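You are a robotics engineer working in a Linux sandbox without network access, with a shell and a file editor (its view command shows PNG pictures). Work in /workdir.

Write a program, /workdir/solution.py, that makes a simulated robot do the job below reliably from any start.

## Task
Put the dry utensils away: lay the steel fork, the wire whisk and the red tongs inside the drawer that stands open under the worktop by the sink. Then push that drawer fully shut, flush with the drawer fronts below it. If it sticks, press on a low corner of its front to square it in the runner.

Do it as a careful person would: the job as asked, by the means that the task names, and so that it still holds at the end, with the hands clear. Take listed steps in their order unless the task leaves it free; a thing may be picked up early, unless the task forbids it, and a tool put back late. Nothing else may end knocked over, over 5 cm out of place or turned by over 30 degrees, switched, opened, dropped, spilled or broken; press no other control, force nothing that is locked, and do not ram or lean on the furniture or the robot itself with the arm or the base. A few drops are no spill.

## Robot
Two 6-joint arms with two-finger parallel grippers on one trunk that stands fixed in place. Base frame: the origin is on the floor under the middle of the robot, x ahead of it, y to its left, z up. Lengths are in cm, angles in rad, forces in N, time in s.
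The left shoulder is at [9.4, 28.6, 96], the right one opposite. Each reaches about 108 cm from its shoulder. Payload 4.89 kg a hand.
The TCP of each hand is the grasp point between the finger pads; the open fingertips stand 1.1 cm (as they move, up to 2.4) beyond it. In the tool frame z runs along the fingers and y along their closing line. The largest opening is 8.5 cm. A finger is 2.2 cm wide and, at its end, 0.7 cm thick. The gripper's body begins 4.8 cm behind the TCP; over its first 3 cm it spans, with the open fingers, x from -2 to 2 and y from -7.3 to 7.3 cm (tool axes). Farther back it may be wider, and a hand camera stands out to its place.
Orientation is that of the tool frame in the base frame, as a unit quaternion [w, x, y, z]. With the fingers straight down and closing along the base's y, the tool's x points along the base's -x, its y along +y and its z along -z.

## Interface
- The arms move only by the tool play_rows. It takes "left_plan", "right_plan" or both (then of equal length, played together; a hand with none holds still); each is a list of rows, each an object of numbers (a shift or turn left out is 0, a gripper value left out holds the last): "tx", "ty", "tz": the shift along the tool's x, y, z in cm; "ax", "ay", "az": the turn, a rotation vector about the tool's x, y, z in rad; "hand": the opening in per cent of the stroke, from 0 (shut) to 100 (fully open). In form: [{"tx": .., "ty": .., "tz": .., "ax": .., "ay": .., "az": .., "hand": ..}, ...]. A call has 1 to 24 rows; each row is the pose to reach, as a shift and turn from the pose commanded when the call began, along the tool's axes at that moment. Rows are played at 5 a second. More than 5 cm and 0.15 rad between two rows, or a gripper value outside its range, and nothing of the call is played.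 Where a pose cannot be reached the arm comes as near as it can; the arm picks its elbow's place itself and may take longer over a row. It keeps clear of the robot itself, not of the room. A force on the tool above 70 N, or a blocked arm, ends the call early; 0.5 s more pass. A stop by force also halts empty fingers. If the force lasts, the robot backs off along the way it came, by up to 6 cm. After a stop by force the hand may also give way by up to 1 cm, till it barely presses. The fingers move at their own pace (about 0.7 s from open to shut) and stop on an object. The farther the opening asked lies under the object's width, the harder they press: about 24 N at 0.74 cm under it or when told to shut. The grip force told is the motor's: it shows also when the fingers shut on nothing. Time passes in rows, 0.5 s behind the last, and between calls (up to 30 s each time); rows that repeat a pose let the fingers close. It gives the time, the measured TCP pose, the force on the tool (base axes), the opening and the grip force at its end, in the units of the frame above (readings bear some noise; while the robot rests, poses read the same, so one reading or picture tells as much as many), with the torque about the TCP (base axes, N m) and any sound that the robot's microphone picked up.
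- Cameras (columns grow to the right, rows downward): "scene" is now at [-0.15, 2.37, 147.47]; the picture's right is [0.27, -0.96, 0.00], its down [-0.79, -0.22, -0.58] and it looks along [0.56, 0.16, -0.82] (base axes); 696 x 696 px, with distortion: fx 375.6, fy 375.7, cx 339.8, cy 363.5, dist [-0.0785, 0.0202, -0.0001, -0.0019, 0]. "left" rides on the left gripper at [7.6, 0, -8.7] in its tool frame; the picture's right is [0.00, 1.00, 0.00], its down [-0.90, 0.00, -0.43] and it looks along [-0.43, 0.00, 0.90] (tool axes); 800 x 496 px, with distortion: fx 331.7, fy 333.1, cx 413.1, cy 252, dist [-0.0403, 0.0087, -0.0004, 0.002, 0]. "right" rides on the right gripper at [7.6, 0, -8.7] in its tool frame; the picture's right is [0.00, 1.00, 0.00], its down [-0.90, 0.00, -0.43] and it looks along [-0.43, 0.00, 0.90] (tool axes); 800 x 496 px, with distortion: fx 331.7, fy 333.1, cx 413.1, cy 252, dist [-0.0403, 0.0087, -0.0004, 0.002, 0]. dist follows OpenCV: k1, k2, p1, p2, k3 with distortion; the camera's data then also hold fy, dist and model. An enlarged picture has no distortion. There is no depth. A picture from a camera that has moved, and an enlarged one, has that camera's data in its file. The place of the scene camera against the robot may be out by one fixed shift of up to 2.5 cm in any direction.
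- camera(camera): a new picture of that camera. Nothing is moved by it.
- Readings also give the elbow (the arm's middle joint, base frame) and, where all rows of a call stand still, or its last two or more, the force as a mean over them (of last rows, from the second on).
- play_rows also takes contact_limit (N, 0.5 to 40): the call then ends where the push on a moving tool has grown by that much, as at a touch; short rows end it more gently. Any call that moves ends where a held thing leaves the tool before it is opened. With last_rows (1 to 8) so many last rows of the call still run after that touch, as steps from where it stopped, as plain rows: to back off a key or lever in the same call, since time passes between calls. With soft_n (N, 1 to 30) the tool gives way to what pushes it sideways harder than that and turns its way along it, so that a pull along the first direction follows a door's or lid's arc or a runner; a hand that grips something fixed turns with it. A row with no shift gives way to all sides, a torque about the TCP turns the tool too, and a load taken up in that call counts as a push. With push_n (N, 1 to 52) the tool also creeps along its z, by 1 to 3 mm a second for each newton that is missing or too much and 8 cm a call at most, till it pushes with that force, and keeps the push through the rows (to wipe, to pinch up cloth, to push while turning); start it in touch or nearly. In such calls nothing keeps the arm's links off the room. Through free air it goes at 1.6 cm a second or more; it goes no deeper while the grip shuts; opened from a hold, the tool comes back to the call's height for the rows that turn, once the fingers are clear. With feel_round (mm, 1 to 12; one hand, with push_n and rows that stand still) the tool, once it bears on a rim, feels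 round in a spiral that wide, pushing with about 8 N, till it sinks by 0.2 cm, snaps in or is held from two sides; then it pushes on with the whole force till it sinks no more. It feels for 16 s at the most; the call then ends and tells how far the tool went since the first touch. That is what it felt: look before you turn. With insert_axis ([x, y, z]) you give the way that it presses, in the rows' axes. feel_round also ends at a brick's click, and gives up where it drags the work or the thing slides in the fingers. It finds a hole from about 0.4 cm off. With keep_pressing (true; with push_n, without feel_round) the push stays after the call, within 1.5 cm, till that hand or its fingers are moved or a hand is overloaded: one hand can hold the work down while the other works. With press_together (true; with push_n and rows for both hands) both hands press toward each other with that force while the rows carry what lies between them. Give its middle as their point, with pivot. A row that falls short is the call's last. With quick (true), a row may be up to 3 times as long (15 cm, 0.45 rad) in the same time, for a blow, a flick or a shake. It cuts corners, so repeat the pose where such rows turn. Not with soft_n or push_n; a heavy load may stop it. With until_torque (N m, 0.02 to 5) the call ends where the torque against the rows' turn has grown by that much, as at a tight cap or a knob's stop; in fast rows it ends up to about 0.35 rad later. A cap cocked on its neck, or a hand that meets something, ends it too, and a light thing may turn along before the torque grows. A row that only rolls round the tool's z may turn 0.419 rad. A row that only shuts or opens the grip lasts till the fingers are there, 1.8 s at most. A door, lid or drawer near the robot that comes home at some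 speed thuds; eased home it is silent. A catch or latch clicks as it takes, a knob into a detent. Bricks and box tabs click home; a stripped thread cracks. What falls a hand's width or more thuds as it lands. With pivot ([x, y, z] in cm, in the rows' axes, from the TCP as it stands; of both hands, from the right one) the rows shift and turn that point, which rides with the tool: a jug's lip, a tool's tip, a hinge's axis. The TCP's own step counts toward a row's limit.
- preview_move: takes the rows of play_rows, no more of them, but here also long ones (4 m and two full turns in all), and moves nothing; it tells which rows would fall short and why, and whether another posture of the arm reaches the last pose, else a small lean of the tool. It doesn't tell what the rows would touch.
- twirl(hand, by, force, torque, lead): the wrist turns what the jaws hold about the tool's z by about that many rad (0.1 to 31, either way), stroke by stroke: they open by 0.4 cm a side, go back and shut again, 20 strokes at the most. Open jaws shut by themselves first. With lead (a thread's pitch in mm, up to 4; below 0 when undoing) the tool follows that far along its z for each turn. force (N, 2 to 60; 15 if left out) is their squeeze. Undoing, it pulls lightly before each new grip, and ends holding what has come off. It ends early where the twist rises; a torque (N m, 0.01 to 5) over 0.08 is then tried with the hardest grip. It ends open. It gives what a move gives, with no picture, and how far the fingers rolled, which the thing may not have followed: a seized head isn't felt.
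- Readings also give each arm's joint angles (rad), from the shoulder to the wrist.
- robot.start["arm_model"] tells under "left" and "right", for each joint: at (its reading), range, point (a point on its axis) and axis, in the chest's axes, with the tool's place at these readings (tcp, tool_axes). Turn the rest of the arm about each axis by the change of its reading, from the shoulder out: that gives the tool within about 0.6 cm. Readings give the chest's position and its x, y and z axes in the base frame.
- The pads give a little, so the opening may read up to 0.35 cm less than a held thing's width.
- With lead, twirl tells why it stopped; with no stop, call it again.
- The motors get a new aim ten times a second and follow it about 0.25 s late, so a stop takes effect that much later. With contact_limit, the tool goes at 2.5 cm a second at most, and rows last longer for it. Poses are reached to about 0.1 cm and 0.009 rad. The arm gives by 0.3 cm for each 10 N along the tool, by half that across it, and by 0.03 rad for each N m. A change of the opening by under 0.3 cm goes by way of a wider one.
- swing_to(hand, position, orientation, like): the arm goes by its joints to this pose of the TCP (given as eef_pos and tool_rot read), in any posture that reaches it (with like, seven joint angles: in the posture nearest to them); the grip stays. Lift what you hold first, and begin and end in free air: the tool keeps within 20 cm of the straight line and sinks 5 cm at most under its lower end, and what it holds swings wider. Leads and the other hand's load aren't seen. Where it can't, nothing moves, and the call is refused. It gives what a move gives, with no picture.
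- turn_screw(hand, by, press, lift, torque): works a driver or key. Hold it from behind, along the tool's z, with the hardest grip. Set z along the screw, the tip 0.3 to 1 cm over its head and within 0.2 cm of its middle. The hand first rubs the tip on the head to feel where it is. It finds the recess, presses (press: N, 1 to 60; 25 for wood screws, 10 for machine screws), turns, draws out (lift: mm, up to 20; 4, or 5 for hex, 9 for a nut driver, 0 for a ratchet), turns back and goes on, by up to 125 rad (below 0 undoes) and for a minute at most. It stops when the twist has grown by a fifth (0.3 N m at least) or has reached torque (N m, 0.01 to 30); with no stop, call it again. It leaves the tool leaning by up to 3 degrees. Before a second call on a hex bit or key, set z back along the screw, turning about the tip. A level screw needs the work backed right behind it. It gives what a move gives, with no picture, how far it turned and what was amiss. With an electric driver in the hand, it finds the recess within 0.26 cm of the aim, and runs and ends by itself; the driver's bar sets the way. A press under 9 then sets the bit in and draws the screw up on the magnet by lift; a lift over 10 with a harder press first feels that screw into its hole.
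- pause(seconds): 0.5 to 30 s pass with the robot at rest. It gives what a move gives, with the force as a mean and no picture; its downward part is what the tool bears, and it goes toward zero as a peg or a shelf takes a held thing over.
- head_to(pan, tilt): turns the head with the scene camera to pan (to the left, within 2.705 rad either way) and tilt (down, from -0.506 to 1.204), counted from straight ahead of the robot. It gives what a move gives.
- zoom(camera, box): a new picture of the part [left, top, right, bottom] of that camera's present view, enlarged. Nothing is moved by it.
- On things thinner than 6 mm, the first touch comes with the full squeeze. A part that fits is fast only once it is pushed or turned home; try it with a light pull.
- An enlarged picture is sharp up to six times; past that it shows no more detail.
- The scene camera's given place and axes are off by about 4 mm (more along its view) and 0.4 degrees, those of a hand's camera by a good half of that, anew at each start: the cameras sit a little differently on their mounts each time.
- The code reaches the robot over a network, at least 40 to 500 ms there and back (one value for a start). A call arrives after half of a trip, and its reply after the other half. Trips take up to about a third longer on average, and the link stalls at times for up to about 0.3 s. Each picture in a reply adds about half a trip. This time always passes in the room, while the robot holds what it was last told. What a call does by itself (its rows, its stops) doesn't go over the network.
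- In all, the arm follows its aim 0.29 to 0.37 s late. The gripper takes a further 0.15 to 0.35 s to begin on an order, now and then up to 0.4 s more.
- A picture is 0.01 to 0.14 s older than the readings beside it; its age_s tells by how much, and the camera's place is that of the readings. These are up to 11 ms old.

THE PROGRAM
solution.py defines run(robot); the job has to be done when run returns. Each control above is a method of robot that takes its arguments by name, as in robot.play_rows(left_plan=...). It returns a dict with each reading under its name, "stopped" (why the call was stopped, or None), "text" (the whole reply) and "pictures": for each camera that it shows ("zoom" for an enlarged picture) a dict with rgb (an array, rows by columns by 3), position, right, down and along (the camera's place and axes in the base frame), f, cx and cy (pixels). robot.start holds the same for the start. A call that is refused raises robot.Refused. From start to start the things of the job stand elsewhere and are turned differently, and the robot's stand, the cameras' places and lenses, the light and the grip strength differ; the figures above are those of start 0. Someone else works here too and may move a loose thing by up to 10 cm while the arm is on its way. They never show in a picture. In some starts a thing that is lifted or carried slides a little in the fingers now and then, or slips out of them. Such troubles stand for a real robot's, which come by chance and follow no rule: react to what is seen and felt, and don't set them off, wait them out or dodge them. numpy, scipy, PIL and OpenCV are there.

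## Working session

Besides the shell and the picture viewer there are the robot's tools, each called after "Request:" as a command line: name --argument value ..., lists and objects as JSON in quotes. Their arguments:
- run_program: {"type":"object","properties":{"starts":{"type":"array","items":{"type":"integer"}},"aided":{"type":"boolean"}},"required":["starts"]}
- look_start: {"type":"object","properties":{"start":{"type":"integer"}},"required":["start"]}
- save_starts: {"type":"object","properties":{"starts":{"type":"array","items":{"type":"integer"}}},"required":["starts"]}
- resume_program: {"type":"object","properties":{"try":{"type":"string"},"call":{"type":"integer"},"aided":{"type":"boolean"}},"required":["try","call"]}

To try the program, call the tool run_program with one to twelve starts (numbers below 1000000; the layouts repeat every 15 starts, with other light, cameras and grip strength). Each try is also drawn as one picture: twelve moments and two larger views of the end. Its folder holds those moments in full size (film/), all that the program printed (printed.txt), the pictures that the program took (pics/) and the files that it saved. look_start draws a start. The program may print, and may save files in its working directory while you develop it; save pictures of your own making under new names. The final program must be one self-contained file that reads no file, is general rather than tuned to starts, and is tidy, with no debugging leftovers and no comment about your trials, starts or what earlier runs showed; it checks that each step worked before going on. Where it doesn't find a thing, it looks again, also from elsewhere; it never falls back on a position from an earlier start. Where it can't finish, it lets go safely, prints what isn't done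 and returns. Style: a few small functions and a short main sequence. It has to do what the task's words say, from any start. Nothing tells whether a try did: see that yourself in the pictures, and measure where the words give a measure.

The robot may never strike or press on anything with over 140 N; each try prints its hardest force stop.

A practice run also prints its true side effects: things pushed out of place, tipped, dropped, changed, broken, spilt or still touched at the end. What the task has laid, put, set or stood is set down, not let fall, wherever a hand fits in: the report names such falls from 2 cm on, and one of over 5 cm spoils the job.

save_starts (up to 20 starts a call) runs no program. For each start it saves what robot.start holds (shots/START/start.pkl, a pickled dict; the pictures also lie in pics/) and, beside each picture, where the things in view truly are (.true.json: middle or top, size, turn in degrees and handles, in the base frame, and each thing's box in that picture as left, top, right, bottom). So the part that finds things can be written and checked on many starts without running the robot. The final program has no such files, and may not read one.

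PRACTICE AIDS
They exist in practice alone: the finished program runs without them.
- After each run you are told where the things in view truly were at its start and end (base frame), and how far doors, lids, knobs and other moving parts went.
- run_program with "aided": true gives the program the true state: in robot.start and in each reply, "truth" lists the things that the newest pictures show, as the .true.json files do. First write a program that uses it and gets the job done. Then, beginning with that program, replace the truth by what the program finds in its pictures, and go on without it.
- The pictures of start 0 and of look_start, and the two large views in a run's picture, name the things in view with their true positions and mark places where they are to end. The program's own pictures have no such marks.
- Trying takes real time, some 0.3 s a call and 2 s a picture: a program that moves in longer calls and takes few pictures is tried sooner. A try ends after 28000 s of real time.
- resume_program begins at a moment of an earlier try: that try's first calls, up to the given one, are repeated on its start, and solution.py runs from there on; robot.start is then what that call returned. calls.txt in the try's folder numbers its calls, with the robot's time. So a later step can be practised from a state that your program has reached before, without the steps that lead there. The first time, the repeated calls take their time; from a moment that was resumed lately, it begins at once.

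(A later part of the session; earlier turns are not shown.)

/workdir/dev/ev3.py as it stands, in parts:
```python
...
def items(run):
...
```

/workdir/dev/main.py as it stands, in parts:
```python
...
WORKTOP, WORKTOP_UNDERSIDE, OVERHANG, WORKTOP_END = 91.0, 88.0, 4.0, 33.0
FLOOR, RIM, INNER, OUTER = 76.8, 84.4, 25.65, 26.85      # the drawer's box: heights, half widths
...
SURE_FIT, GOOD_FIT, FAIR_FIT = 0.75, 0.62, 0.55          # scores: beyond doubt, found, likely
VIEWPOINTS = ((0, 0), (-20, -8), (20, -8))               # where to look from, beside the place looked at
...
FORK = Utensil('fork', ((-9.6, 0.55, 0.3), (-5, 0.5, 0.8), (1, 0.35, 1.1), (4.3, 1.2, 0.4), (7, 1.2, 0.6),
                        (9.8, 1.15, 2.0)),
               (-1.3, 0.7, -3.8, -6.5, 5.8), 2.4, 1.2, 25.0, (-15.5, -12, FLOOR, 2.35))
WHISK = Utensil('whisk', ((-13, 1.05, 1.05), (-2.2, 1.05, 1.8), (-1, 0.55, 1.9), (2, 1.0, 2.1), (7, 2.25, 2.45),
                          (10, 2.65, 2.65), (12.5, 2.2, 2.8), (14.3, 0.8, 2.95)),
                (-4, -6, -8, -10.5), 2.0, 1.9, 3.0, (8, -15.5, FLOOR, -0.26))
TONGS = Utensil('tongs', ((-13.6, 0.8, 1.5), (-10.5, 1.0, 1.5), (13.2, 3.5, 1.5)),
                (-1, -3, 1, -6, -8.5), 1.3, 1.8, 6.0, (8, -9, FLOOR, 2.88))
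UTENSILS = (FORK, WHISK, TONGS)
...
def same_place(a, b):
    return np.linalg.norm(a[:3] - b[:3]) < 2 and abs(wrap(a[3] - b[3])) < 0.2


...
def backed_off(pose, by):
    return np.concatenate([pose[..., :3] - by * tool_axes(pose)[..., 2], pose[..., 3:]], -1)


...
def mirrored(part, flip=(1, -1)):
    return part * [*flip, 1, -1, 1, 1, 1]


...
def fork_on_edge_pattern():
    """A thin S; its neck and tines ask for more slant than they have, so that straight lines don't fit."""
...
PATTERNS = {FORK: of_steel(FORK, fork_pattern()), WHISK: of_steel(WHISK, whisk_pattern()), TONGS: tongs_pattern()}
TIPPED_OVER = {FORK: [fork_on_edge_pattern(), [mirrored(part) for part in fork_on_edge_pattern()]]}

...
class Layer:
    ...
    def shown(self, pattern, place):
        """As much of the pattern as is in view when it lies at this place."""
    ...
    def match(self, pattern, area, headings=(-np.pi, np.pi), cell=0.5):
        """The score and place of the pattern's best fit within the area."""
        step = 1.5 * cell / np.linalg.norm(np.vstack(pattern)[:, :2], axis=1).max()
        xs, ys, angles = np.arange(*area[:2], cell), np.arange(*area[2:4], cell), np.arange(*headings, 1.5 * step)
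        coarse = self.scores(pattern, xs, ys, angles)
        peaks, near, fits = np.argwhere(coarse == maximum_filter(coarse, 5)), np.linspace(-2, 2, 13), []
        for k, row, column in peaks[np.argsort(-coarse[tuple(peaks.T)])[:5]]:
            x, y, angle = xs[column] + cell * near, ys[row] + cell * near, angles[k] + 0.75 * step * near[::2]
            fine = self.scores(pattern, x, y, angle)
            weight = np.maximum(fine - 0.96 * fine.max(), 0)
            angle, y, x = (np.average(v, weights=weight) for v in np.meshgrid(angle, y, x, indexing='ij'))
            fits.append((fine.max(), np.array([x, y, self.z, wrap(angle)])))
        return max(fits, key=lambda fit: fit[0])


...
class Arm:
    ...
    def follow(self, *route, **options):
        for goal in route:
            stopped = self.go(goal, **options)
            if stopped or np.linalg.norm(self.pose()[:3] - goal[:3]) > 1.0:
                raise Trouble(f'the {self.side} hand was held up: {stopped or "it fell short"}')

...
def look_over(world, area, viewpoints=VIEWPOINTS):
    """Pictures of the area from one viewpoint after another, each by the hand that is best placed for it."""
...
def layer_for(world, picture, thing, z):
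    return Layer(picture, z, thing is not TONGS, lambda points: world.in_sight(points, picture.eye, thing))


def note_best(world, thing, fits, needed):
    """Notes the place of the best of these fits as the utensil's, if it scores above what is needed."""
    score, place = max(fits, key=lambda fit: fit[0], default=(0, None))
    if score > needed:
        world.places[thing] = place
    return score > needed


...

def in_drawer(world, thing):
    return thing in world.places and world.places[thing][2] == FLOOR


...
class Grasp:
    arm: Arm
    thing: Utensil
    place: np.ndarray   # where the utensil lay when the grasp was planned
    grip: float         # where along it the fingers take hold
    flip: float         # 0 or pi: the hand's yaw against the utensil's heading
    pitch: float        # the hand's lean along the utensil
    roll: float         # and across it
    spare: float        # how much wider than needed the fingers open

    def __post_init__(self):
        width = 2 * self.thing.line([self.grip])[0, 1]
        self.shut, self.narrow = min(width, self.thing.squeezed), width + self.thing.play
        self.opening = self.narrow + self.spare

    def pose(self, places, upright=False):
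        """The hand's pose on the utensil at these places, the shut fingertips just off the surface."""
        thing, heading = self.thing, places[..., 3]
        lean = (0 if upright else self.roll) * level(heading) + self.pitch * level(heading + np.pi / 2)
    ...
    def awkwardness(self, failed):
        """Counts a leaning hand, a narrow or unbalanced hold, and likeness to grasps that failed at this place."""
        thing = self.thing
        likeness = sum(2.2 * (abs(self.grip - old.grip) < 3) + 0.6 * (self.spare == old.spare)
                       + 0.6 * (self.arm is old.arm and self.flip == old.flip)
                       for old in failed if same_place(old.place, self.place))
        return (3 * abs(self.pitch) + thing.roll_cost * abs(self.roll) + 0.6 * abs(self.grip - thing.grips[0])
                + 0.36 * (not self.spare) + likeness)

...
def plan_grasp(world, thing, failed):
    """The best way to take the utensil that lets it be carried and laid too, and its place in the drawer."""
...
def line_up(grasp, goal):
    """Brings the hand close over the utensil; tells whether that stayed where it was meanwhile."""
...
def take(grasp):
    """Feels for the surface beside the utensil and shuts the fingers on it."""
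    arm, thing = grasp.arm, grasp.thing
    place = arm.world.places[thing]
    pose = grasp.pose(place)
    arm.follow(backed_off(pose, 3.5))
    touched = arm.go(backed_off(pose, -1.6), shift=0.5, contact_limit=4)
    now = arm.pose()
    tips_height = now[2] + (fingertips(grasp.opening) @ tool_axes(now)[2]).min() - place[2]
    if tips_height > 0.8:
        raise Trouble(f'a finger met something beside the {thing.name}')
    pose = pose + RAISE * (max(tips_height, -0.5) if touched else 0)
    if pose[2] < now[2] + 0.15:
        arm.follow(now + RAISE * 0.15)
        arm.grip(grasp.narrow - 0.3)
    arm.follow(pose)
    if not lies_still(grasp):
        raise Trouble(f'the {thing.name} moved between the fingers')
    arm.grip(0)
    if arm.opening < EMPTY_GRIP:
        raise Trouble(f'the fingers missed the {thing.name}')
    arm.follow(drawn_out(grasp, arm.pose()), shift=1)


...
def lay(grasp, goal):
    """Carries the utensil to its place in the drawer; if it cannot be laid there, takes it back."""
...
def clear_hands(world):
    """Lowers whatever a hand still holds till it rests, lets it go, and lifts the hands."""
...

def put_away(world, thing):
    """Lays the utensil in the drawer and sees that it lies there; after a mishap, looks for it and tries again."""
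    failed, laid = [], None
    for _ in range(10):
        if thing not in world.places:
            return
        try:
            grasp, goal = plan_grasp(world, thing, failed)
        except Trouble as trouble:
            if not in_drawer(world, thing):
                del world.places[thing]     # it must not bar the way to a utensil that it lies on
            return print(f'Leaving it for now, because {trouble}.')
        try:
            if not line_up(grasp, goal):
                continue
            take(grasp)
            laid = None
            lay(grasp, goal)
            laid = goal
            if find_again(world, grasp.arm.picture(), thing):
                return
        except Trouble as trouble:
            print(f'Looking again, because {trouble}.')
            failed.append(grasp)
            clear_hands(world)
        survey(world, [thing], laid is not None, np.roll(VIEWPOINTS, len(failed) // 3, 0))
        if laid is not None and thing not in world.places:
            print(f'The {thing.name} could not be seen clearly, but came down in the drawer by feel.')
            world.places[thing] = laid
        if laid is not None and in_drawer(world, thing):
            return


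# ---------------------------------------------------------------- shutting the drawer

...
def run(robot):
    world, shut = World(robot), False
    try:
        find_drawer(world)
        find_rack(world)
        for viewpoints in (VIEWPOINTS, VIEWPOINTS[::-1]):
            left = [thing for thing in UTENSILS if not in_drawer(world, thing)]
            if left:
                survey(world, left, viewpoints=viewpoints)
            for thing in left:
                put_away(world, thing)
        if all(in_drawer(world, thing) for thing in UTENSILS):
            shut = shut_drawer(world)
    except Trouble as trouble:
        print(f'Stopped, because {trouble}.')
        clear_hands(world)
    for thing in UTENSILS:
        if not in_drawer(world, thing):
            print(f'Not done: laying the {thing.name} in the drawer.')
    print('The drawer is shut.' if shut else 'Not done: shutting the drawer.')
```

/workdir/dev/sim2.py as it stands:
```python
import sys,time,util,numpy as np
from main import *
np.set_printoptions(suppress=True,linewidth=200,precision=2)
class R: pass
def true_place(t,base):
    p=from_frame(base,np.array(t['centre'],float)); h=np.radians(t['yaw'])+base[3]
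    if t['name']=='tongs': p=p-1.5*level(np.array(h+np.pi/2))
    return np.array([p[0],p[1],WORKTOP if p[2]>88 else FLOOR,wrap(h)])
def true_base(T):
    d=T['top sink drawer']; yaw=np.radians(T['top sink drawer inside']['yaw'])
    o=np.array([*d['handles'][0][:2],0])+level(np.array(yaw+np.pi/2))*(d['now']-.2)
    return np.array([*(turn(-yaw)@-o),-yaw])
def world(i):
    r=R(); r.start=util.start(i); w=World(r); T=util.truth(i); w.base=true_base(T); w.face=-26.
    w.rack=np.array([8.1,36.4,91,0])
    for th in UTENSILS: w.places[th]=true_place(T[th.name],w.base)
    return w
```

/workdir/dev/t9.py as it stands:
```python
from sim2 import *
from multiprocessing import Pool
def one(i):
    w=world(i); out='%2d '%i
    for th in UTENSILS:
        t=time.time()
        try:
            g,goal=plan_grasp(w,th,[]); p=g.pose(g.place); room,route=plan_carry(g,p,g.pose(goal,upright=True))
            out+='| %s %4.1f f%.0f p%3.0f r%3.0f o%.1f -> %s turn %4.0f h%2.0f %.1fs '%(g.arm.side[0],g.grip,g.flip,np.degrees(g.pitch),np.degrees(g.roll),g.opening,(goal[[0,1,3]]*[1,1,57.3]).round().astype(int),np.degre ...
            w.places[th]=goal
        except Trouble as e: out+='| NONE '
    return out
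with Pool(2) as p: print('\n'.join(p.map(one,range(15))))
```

```bash
cd /workdir/dev; export OMP_NUM_THREADS=1 OPENBLAS_NUM_THREADS=1; cp main.py main_v7a.py; python - <<'E'
s=open('main.py').read()
def rep(a,b):
    global s
    assert s.count(a)==1,(a,s.count(a)); s=s.replace(a,b)
rep("(-4, -6, -8, -10.5), 2.0","(-4, -6, -8, 1.5, -10.5), 2.0")
rep('''    spare: float        # how much wider than needed the fingers open
''','''    spare: float        # how much wider than needed the fingers open
    felt: bool = False  # whether the fingers got as far as the utensil
''')
rep('''        """Counts a leaning hand, a narrow or unbalanced hold, and likeness to grasps that failed at this place."""
        thing = self.thing
        likeness = sum(2.2 * (abs(self.grip - old.grip) < 3) + 0.6 * (self.spare == old.spare)
                       + 0.6 * (self.arm is old.arm and self.flip == old.flip)
                       for old in failed if same_place(old.place, self.place))
''','''        """Counts a leaning hand, a narrow or unbalanced hold, and likeness to grasps that failed at this place."""
        thing, likeness = self.thing, 0
        for old in (old for old in failed if same_place(old.place, self.place)):
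            same_hold, same_view = abs(self.grip - old.grip) < 3, self.arm is old.arm and self.flip == old.flip
            likeness += 0.6 * (same_hold + same_view + (self.spare == old.spare))
            likeness += 1.6 * (same_hold if old.felt else same_view)
''')
rep('''    arm.follow(backed_off(pose, 3.5))
''','''    arm.follow(backed_off(pose, 3.5))
    grasp.felt = True
''')
a=s.index('def note_best'); b=s.index('def in_drawer')
s=s[:a]+'''def best_of(fits):
    return max(fits, key=lambda fit: fit[0])


def find_again(world, picture, thing):
    """Notes the utensil's place, if the picture shows it near its last one; right there, a weaker fit will do."""
    x, y, z, heading = last = world.places[thing]
    layer, fits = layer_for(world, picture, thing, z), []
    for pattern in [PATTERNS[thing]] + TIPPED_OVER[thing]:
        fits.append(layer.match(layer.shown(pattern, last), (x - 12, x + 12, y - 12, y + 12),
                                (heading - 0.8, heading + 0.8)))
        if fits[0][0] > FAIR_FIT:
            break
    score, place = best_of(fits)
    found = score > FAIR_FIT - 0.08 * same_place(place, last)
    if found:
        world.places[thing] = place
    return found


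def survey(world, wanted, drawer_first=False, viewpoints=VIEWPOINTS):
    """Looks over the worktop and the drawer till these utensils are seen; tells whether that is beyond doubt."""
    drawer = (-INNER, INNER, world.face + 3, 3, FLOOR)
    worktop = [(-18, 30, -2, 26, WORKTOP), (-54, -4, -2, 38, WORKTOP), (-38, 14, -2, 30, WORKTOP)]
    best, views = {thing: GOOD_FIT for thing in reversed(wanted)}, []   # the larger ones first: they hide the others
    world.places = {thing: place for thing, place in world.places.items() if thing not in wanted}

    def seek(thing, pattern, picture, area, doubt=0.0):
        score, place = layer_for(world, picture, thing, area[4]).match(pattern, area)
        score -= max(doubt, 0.05 * (area is drawer))                    # shadows along its walls look like handles
        if score > best[thing]:
            best[thing], world.places[thing] = score, place

    for viewpoint in viewpoints:
        for area in [drawer] + worktop if drawer_first else worktop + [drawer]:
            for picture in look_over(world, area, [viewpoint]):
                views.append((picture, area))
                for thing in reversed(UTENSILS):
                    if area is drawer and thing not in wanted and in_drawer(world, thing):
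                        find_again(world, picture, thing)
                for thing in [thing for thing in best if best[thing] < SURE_FIT]:
                    seek(thing, PATTERNS[thing], picture, area)
            if min(best.values()) > SURE_FIT:
                return True
        if min(best.values()) > GOOD_FIT:
            return False
    for thing in [thing for thing in wanted if thing not in world.places]:
        for pattern, view in itertools.product(TIPPED_OVER[thing], views):
            seek(thing, pattern, *view, doubt=0.05)
    return False


'''+s[b:]
rep("def best_of(fits):\n    return max(fits, key=lambda fit: fit[0])\n\n\n","")
rep("best_of(fits)","max(fits, key=lambda fit: fit[0])")
rep("TIPPED_OVER = {FORK: [fork_on_edge_pattern(), [mirrored(part) for part in fork_on_edge_pattern()]]}",
    "TIPPED_OVER = {FORK: [fork_on_edge_pattern(), list(map(mirrored, fork_on_edge_pattern()))], WHISK: [], TONGS: []}")
a=s.index('def put_away'); b=s.index('# ---------------------------------------------------------------- shutting')
s=s[:a]+'''def put_away(world, thing):
    """Lays the utensil in the drawer and sees that it lies there; after a mishap, looks for it and tries again."""
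    failed = []
    for _ in range(10):
        try:
            grasp, goal = plan_grasp(world, thing, failed)
        except Trouble as trouble:
            if not in_drawer(world, thing):
                del world.places[thing]         # it must not bar the way to a utensil that it lies on
            return print(f'Leaving it for now, because {trouble}.')
        laid = False
        try:
            if not line_up(grasp, goal):
                continue
            take(grasp)
            lay(grasp, goal)
            laid = True
            if find_again(world, grasp.arm.picture(), thing):
                return
        except Trouble as trouble:
            print(f'Looking again, because {trouble}.')
            failed.append(grasp)
            clear_hands(world)
        last = world.places[thing]
        sure = survey(world, [thing], laid, np.roll(VIEWPOINTS, len(failed) // 3, 0))
        if laid and not sure and not in_drawer(world, thing):
            print(f'The {thing.name} could not be seen clearly, but came down in the drawer by feel.')
            world.places[thing] = last
        world.places.setdefault(thing, last)    # if unseen from afar, it is sought from close over its last place
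        if laid and in_drawer(world, thing):
            return


'''+s[b:]
rep('''            for thing in left:
                put_away(world, thing)''','''            for thing in (thing for thing in left if thing in world.places):
                put_away(world, thing)''')
open('main.py','w').write(s)
E
awk 'length>120' main.py; cat > t38.py <<'E'
from sim2 import *
w=world(14); w.places[FORK]=np.array([-14,-12,FLOOR,5.76]); w.places[WHISK]=np.array([15,17,91,.08]); F=[]
for k in range(7):
    t=time.time(); g,goal=plan_grasp(w,WHISK,F); g.felt=bool(g.flip); F.append(g)
    print(g.arm.side,g.grip,round(g.flip),round(g.pitch*57.3),round(g.roll*57.3),g.opening,goal,'%.0fs'%(time.time()-t))
E
python t38.py; python t9.py | sed 's/ [0-9.]*s / /g' | cut -c1-200 | head -15
```

```text
right -4 0 -38 35 5.2 [  8.   -15.    76.8    6.02] 2s
right -4 3 -25 45 4.0 [  8.   -15.    76.8    6.02] 2s
right -8 3 -25 35 5.2 [  8.   -15.    76.8    6.02] 3s
right -4 3 -25 45 4.0 [  8.   -15.    76.8    6.02] 2s
right -8 3 -25 35 5.2 [  8.   -15.    76.8    6.02] 3s
right -4 0 -25 45 4.0 [  8.   -15.    76.8    6.02] 3s
right -4 3 -38 35 5.2 [  8.   -15.    76.8    6.02] 3s
 0 | l -1.3 f3 p  0 r  0 o3.2 -> [-14 -12 135] turn  -36 h 8 | l -4.0 f3 p  0 r  0 o5.2 -> [  8 -15 345] turn  127 h 5 | l -1.0 f0 p  0 r  0 o7.0 -> [  8  -9 165] turn  153 h 5 
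 1 | l -1.3 f3 p  0 r  0 o3.2 -> [-14 -12 135] turn  -40 h 5 | r -4.0 f3 p  0 r-25 o5.2 -> [  8 -15 345] turn  162 h 5 | l -1.0 f3 p 25 r  0 o7.0 -> [ 10  -9 165] turn   -3 h 5 
 2 | l -1.3 f0 p  0 r  0 o3.2 -> [-14 -12 330] turn  -33 h 5 | r -4.0 f0 p  0 r 18 o5.2 -> [  8 -15 345] turn    7 h 5 | l -1.0 f3 p 25 r  0 o7.0 -> [ 10  -9 165] turn   -9 h 5 
 3 | r -1.3 f3 p-12 r  0 o3.2 -> [-14 -12 135] turn  -25 h 5 | r -4.0 f0 p  0 r  0 o5.2 -> [  8 -15 345] turn  -34 h 5 | r -1.0 f3 p  0 r  0 o7.0 -> [  8  -9 165] turn  -15 h 5 
 4 | l -1.3 f0 p  0 r  0 o3.2 -> [-14 -12 330] turn  -22 h12 | l -4.0 f3 p  0 r  0 o5.2 -> [  8 -15 345] turn  181 h 5 | l -1.0 f3 p  0 r  0 o7.0 -> [  8  -9 165] turn   16 h 5 
 5 | r -1.3 f3 p-12 r  0 o3.2 -> [-14 -12 135] turn  -40 h 5 | r -4.0 f3 p  0 r  0 o5.2 -> [  8 -15 345] turn   -4 h 5 | l -1.0 f0 p  0 r  0 o7.0 -> [  8  -9 165] turn   -7 h 5 
 6 | l -1.3 f3 p 25 r  0 o3.2 -> [-14 -12 330] turn  142 h 5 | r -4.0 f0 p  0 r  0 o5.2 -> [  8 -15 345] turn  -30 h 5 | r -1.0 f3 p 12 r  0 o7.0 -> [ 10  -9 165] turn -171 h 5 
 7 | l -1.3 f3 p-12 r  0 o3.2 -> [-14 -12 135] turn   37 h 5 | r -4.0 f3 p  0 r  0 o5.2 -> [  8 -15 345] turn   -3 h 5 | l -1.0 f0 p  0 r  0 o7.0 -> [  8  -9 165] turn  168 h 5 
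 8 | l -1.3 f3 p-12 r  0 o3.2 -> [-14 -12 315] turn  -45 h 5 | r -4.0 f3 p  0 r 18 o5.2 -> [  8 -15 345] turn  -11 h 5 | l -1.0 f3 p  0 r  0 o7.0 -> [  8  -9 165] turn  -19 h 5 
 9 | l -1.3 f3 p  0 r  0 o3.2 -> [-14 -12 135] turn  -38 h 5 | r -4.0 f0 p  0 r 12 o5.2 -> [  8 -15 345] turn   -5 h 5 | l -1.0 f3 p 25 r  0 o7.0 -> [ 10  -9 165] turn  -39 h 5 
10 | l -1.3 f3 p  0 r  0 o3.2 -> [-14 -12 135] turn  -45 h 8 | r -4.0 f3 p  0 r-12 o5.2 -> [  8 -15 345] turn  161 h 5 | l -1.0 f0 p-12 r  0 o7.0 -> [ 8 -9  0] turn   -1 h 5 
11 | l -1.3 f0 p  0 r  0 o3.2 -> [-14 -12 330] turn  -19 h 8 | l -4.0 f0 p  0 r  0 o5.2 -> [  8 -15 345] turn    6 h 5 | l -1.0 f0 p  0 r  0 o7.0 -> [  8  -9 165] turn  133 h 5 
12 | l -1.3 f0 p  0 r  0 o3.2 -> [-14 -12 135] turn  -11 h 8 | r -4.0 f0 p  0 r  0 o5.2 -> [  8 -15 345] turn  -33 h 5 | r -1.0 f0 p  0 r  0 o7.0 -> [  8  -9 165] turn  167 h 5 
13 | l -1.3 f0 p 25 r  0 o3.2 -> [-14 -12 135] turn  -53 h 5 | r -4.0 f3 p  0 r-12 o5.2 -> [  8 -15 345] turn  167 h 5 | r -1.0 f3 p  0 r  0 o7.0 -> [  8  -9 165] turn  -26 h 5 
14 | l -1.3 f0 p  0 r  0 o3.2 -> [-14 -12 330] turn  -23 h 8 | r -4.0 f0 p-12 r 25 o5.2 -> [  8 -15 345] turn  -12 h 5 | r -1.0 f0 p  0 r  6 o7.0 -> [  8  -9 165] turn  169 h 5 
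```

```bash
cd /workdir; ls; ls dev | head -100; wc -l dev/main.py solution.py; diff dev/main_v6.py solution.py && echo same_v6; cat dev/sol_wrap.py; cat dev/wrap.py
```

```text
__pycache__
dev
pics
runs
shots
solution.py
start0
tab.py
L.pkl
R.pkl
R2.pkl
R2_old.pkl
R35.pkl
R3_main.pkl
R3_v2.pkl
R3_v3.pkl
R3_vband.pkl
R3_vneutral.pkl
R3_vnone.pkl
__pycache__
chk.py
core.py
data.py
digest.py
ev.py
ev2.py
ev3.py
idx.pkl
kit.py
kit2.py
kit3.py
kit4.py
learn.py
lib.py
look.py
main.py
main_v0.py
main_v1.py
main_v2.py
main_v3.py
main_v4.py
main_v5.py
main_v6.py
main_v7a.py
marks.py
pics.py
raw.py
room.py
shape.py
show.py
show2.py
sight.py
sim.py
sim2.py
skills.py
sol_drop.py
sol_wrap.py
sweep.py
t1.py
t10.py
t11.py
t12.py
t13.py
t14.py
t15.py
t16.py
t17.py
t18.py
t19.py
t2.py
t20.py
t21.py
t22.py
t23.py
t24.py
t25.py
t26.py
t27.py
t28.py
t29.py
t3.py
t30.py
t31.py
t32.py
t33.py
t34.py
t35.py
t36.py
t37.py
t38.py
t4.py
t5.py
t6.py
t7.py
t8.py
t9.py
tri.py
util.py
v2.py
v3.py
vband.py
vision.py
vneutral.py
vnone.py
wrap.py
wrap_corner.py
wrap_drop.py
wrap_drop2.py
  1091 dev/main.py
  1050 solution.py
  2141 total
same_v6
import sys; sys.path.insert(0,'/workdir/dev')
from wrap import run
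"""dev wrapper: logs scores against the truth; the control never uses the truth"""
import sys,pickle,time,numpy as np
import main
from main import *
np.set_printoptions(suppress=True,linewidth=200,precision=1)
LOG=open('log.txt','w'); DATA=[]; S={'truth':{}, 'n':0}
def log(*a): print(*a,file=LOG,flush=True)
def true_place(t,base):
    p=from_frame(base,np.array(t['centre'],float)); h=np.radians(t['yaw'])+base[3]
    if t['name']=='tongs': p=p-1.5*level(np.array(h+np.pi/2))
    return np.array([p[0],p[1],p[2],wrap(h)])
def true_base(T):
    d=T['top sink drawer']; yaw=np.radians(T['top sink drawer inside']['yaw'])
    o=np.array([*d['handles'][0][:2],0])+level(np.array(yaw+np.pi/2))*(d['now']-.2)
    return np.array([*(turn(-yaw)@-o),-yaw])
_call=World.call
def call(self,control,**a):
    S['w']=self
    r=_call(self,control,**a); S['n']+=1
    if r.get('pictures'):
        S['truth']={t['name']:t for t in r.get('truth',[]) or []}
        if 'base' not in S and 'top sink drawer' in S['truth'] and 'top sink drawer inside' in S['truth']: S['base']=true_base(S['truth'])
        for k,p in r['pictures'].items(): log(S['n'],'t=%.0f'%self.readings['clock'],control,a.get('camera'),'eye',from_frame(self.base,p['position']))
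    short=[l for l in r['text'].split('\n') if 'out of reach' in l]
    if short: log(S['n'],'SHORT',short[0][:200])
    heard=[l for l in r['text'].split('\n') if 'heard' in l]
    if r.get('stopped') or heard: log(S['n'],'t=%.0f'%self.readings['clock'],'  stop:',str(r.get('stopped')).replace('the force on the tool changed by as much as was asked','TOUCH').split(';')[0][11:80],heard,[x.pose() for x in self.arms if x.side+'_plan' in a])
    return r
World.call=call
_match=Layer.match
def match(self,pattern,area,*a,**k):
    t0=time.process_time(); s,p=_match(self,pattern,area,*a,**k)
    name=getattr(self,'name','other'); err=''
    w=S['w']
    if name in S['truth']:
        tp=true_place(S['truth'][name],w.base); d=into_frame(tp,p[:3])
        err='true %s err %.1f %.1f %.0fdeg'%(tp[:3],d[0],d[1],np.degrees(wrap(p[3]-tp[3])))
    log('    match',name,'%.2f'%s,p[:3],round(np.degrees(p[3])),err,'%.1fs'%(time.process_time()-t0))
    return s,p
Layer.match=match
_lf=main.layer_for
def layer_for(w,p,t,z):
    L=_lf(w,p,t,z); L.name=t.name; return L
main.layer_for=layer_for
_pic=Arm.picture
def picture(self,of=None):
    p=_pic(self,of); w=self.world
    DATA.append(dict(n=S['n'],data={k:v for k,v in p.data.items()},clear=np.packbits(p.clear>0),base=w.base.copy(),face=w.face,rack=w.rack,truth=S['truth'],places={t.name:v for t,v in w.places.items()},pose=self.pose(),opening=self.opening,side=self.side))
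    return p
Arm.picture=picture
def logged(name,show=lambda r:''):
    f=getattr(main,name)
    def g(*a,**k):
        log(S['n'],'>',name,*[x.name for x in a if isinstance(x,Utensil)])
        try: r=f(*a,**k)
        except Trouble as t: log(S['n'],'<',name,'TROUBLE',t); raise
        log(S['n'],'<',name,show(r)); return r
    setattr(main,name,g)
logged('find_drawer',lambda r:'base %s face %.1f true %s'%(S['w'].base*[1,1,1,57.3],S['w'].face,S.get('base',np.zeros(4))*[1,1,1,57.3]))
logged('fit_drawer',str)
logged('plan_grasp',lambda r:'%s at %.1f flip %.0f pitch %.0f roll %.0f o%.1f goal %s'%(r[0].arm.side,r[0].grip,r[0].flip,np.degrees(r[0].pitch),np.degrees(r[0].roll),r[0].opening,r[1]*[1,1,1,57.3]))
logged('get_ready_to_push',lambda r:'%s %s'%(r[0].side,r[1][0]))
logged('take',lambda r:str([round(a.opening,2) for a in S['w'].arms]))
for n in ('lay','survey','clear_hands'): logged(n)
for n in ('push','touch'): logged(n,lambda r:'%.2f'%r)
def run(robot):
    try: main.run(robot)
    finally:
        log('end',S['n'],S['w'].readings['clock'])
        for d in DATA: d['data']['rgb']=cv2.imencode('.png',d['data']['rgb'])[1]
        pickle.dump(DATA,open('data.pkl','wb'))
```

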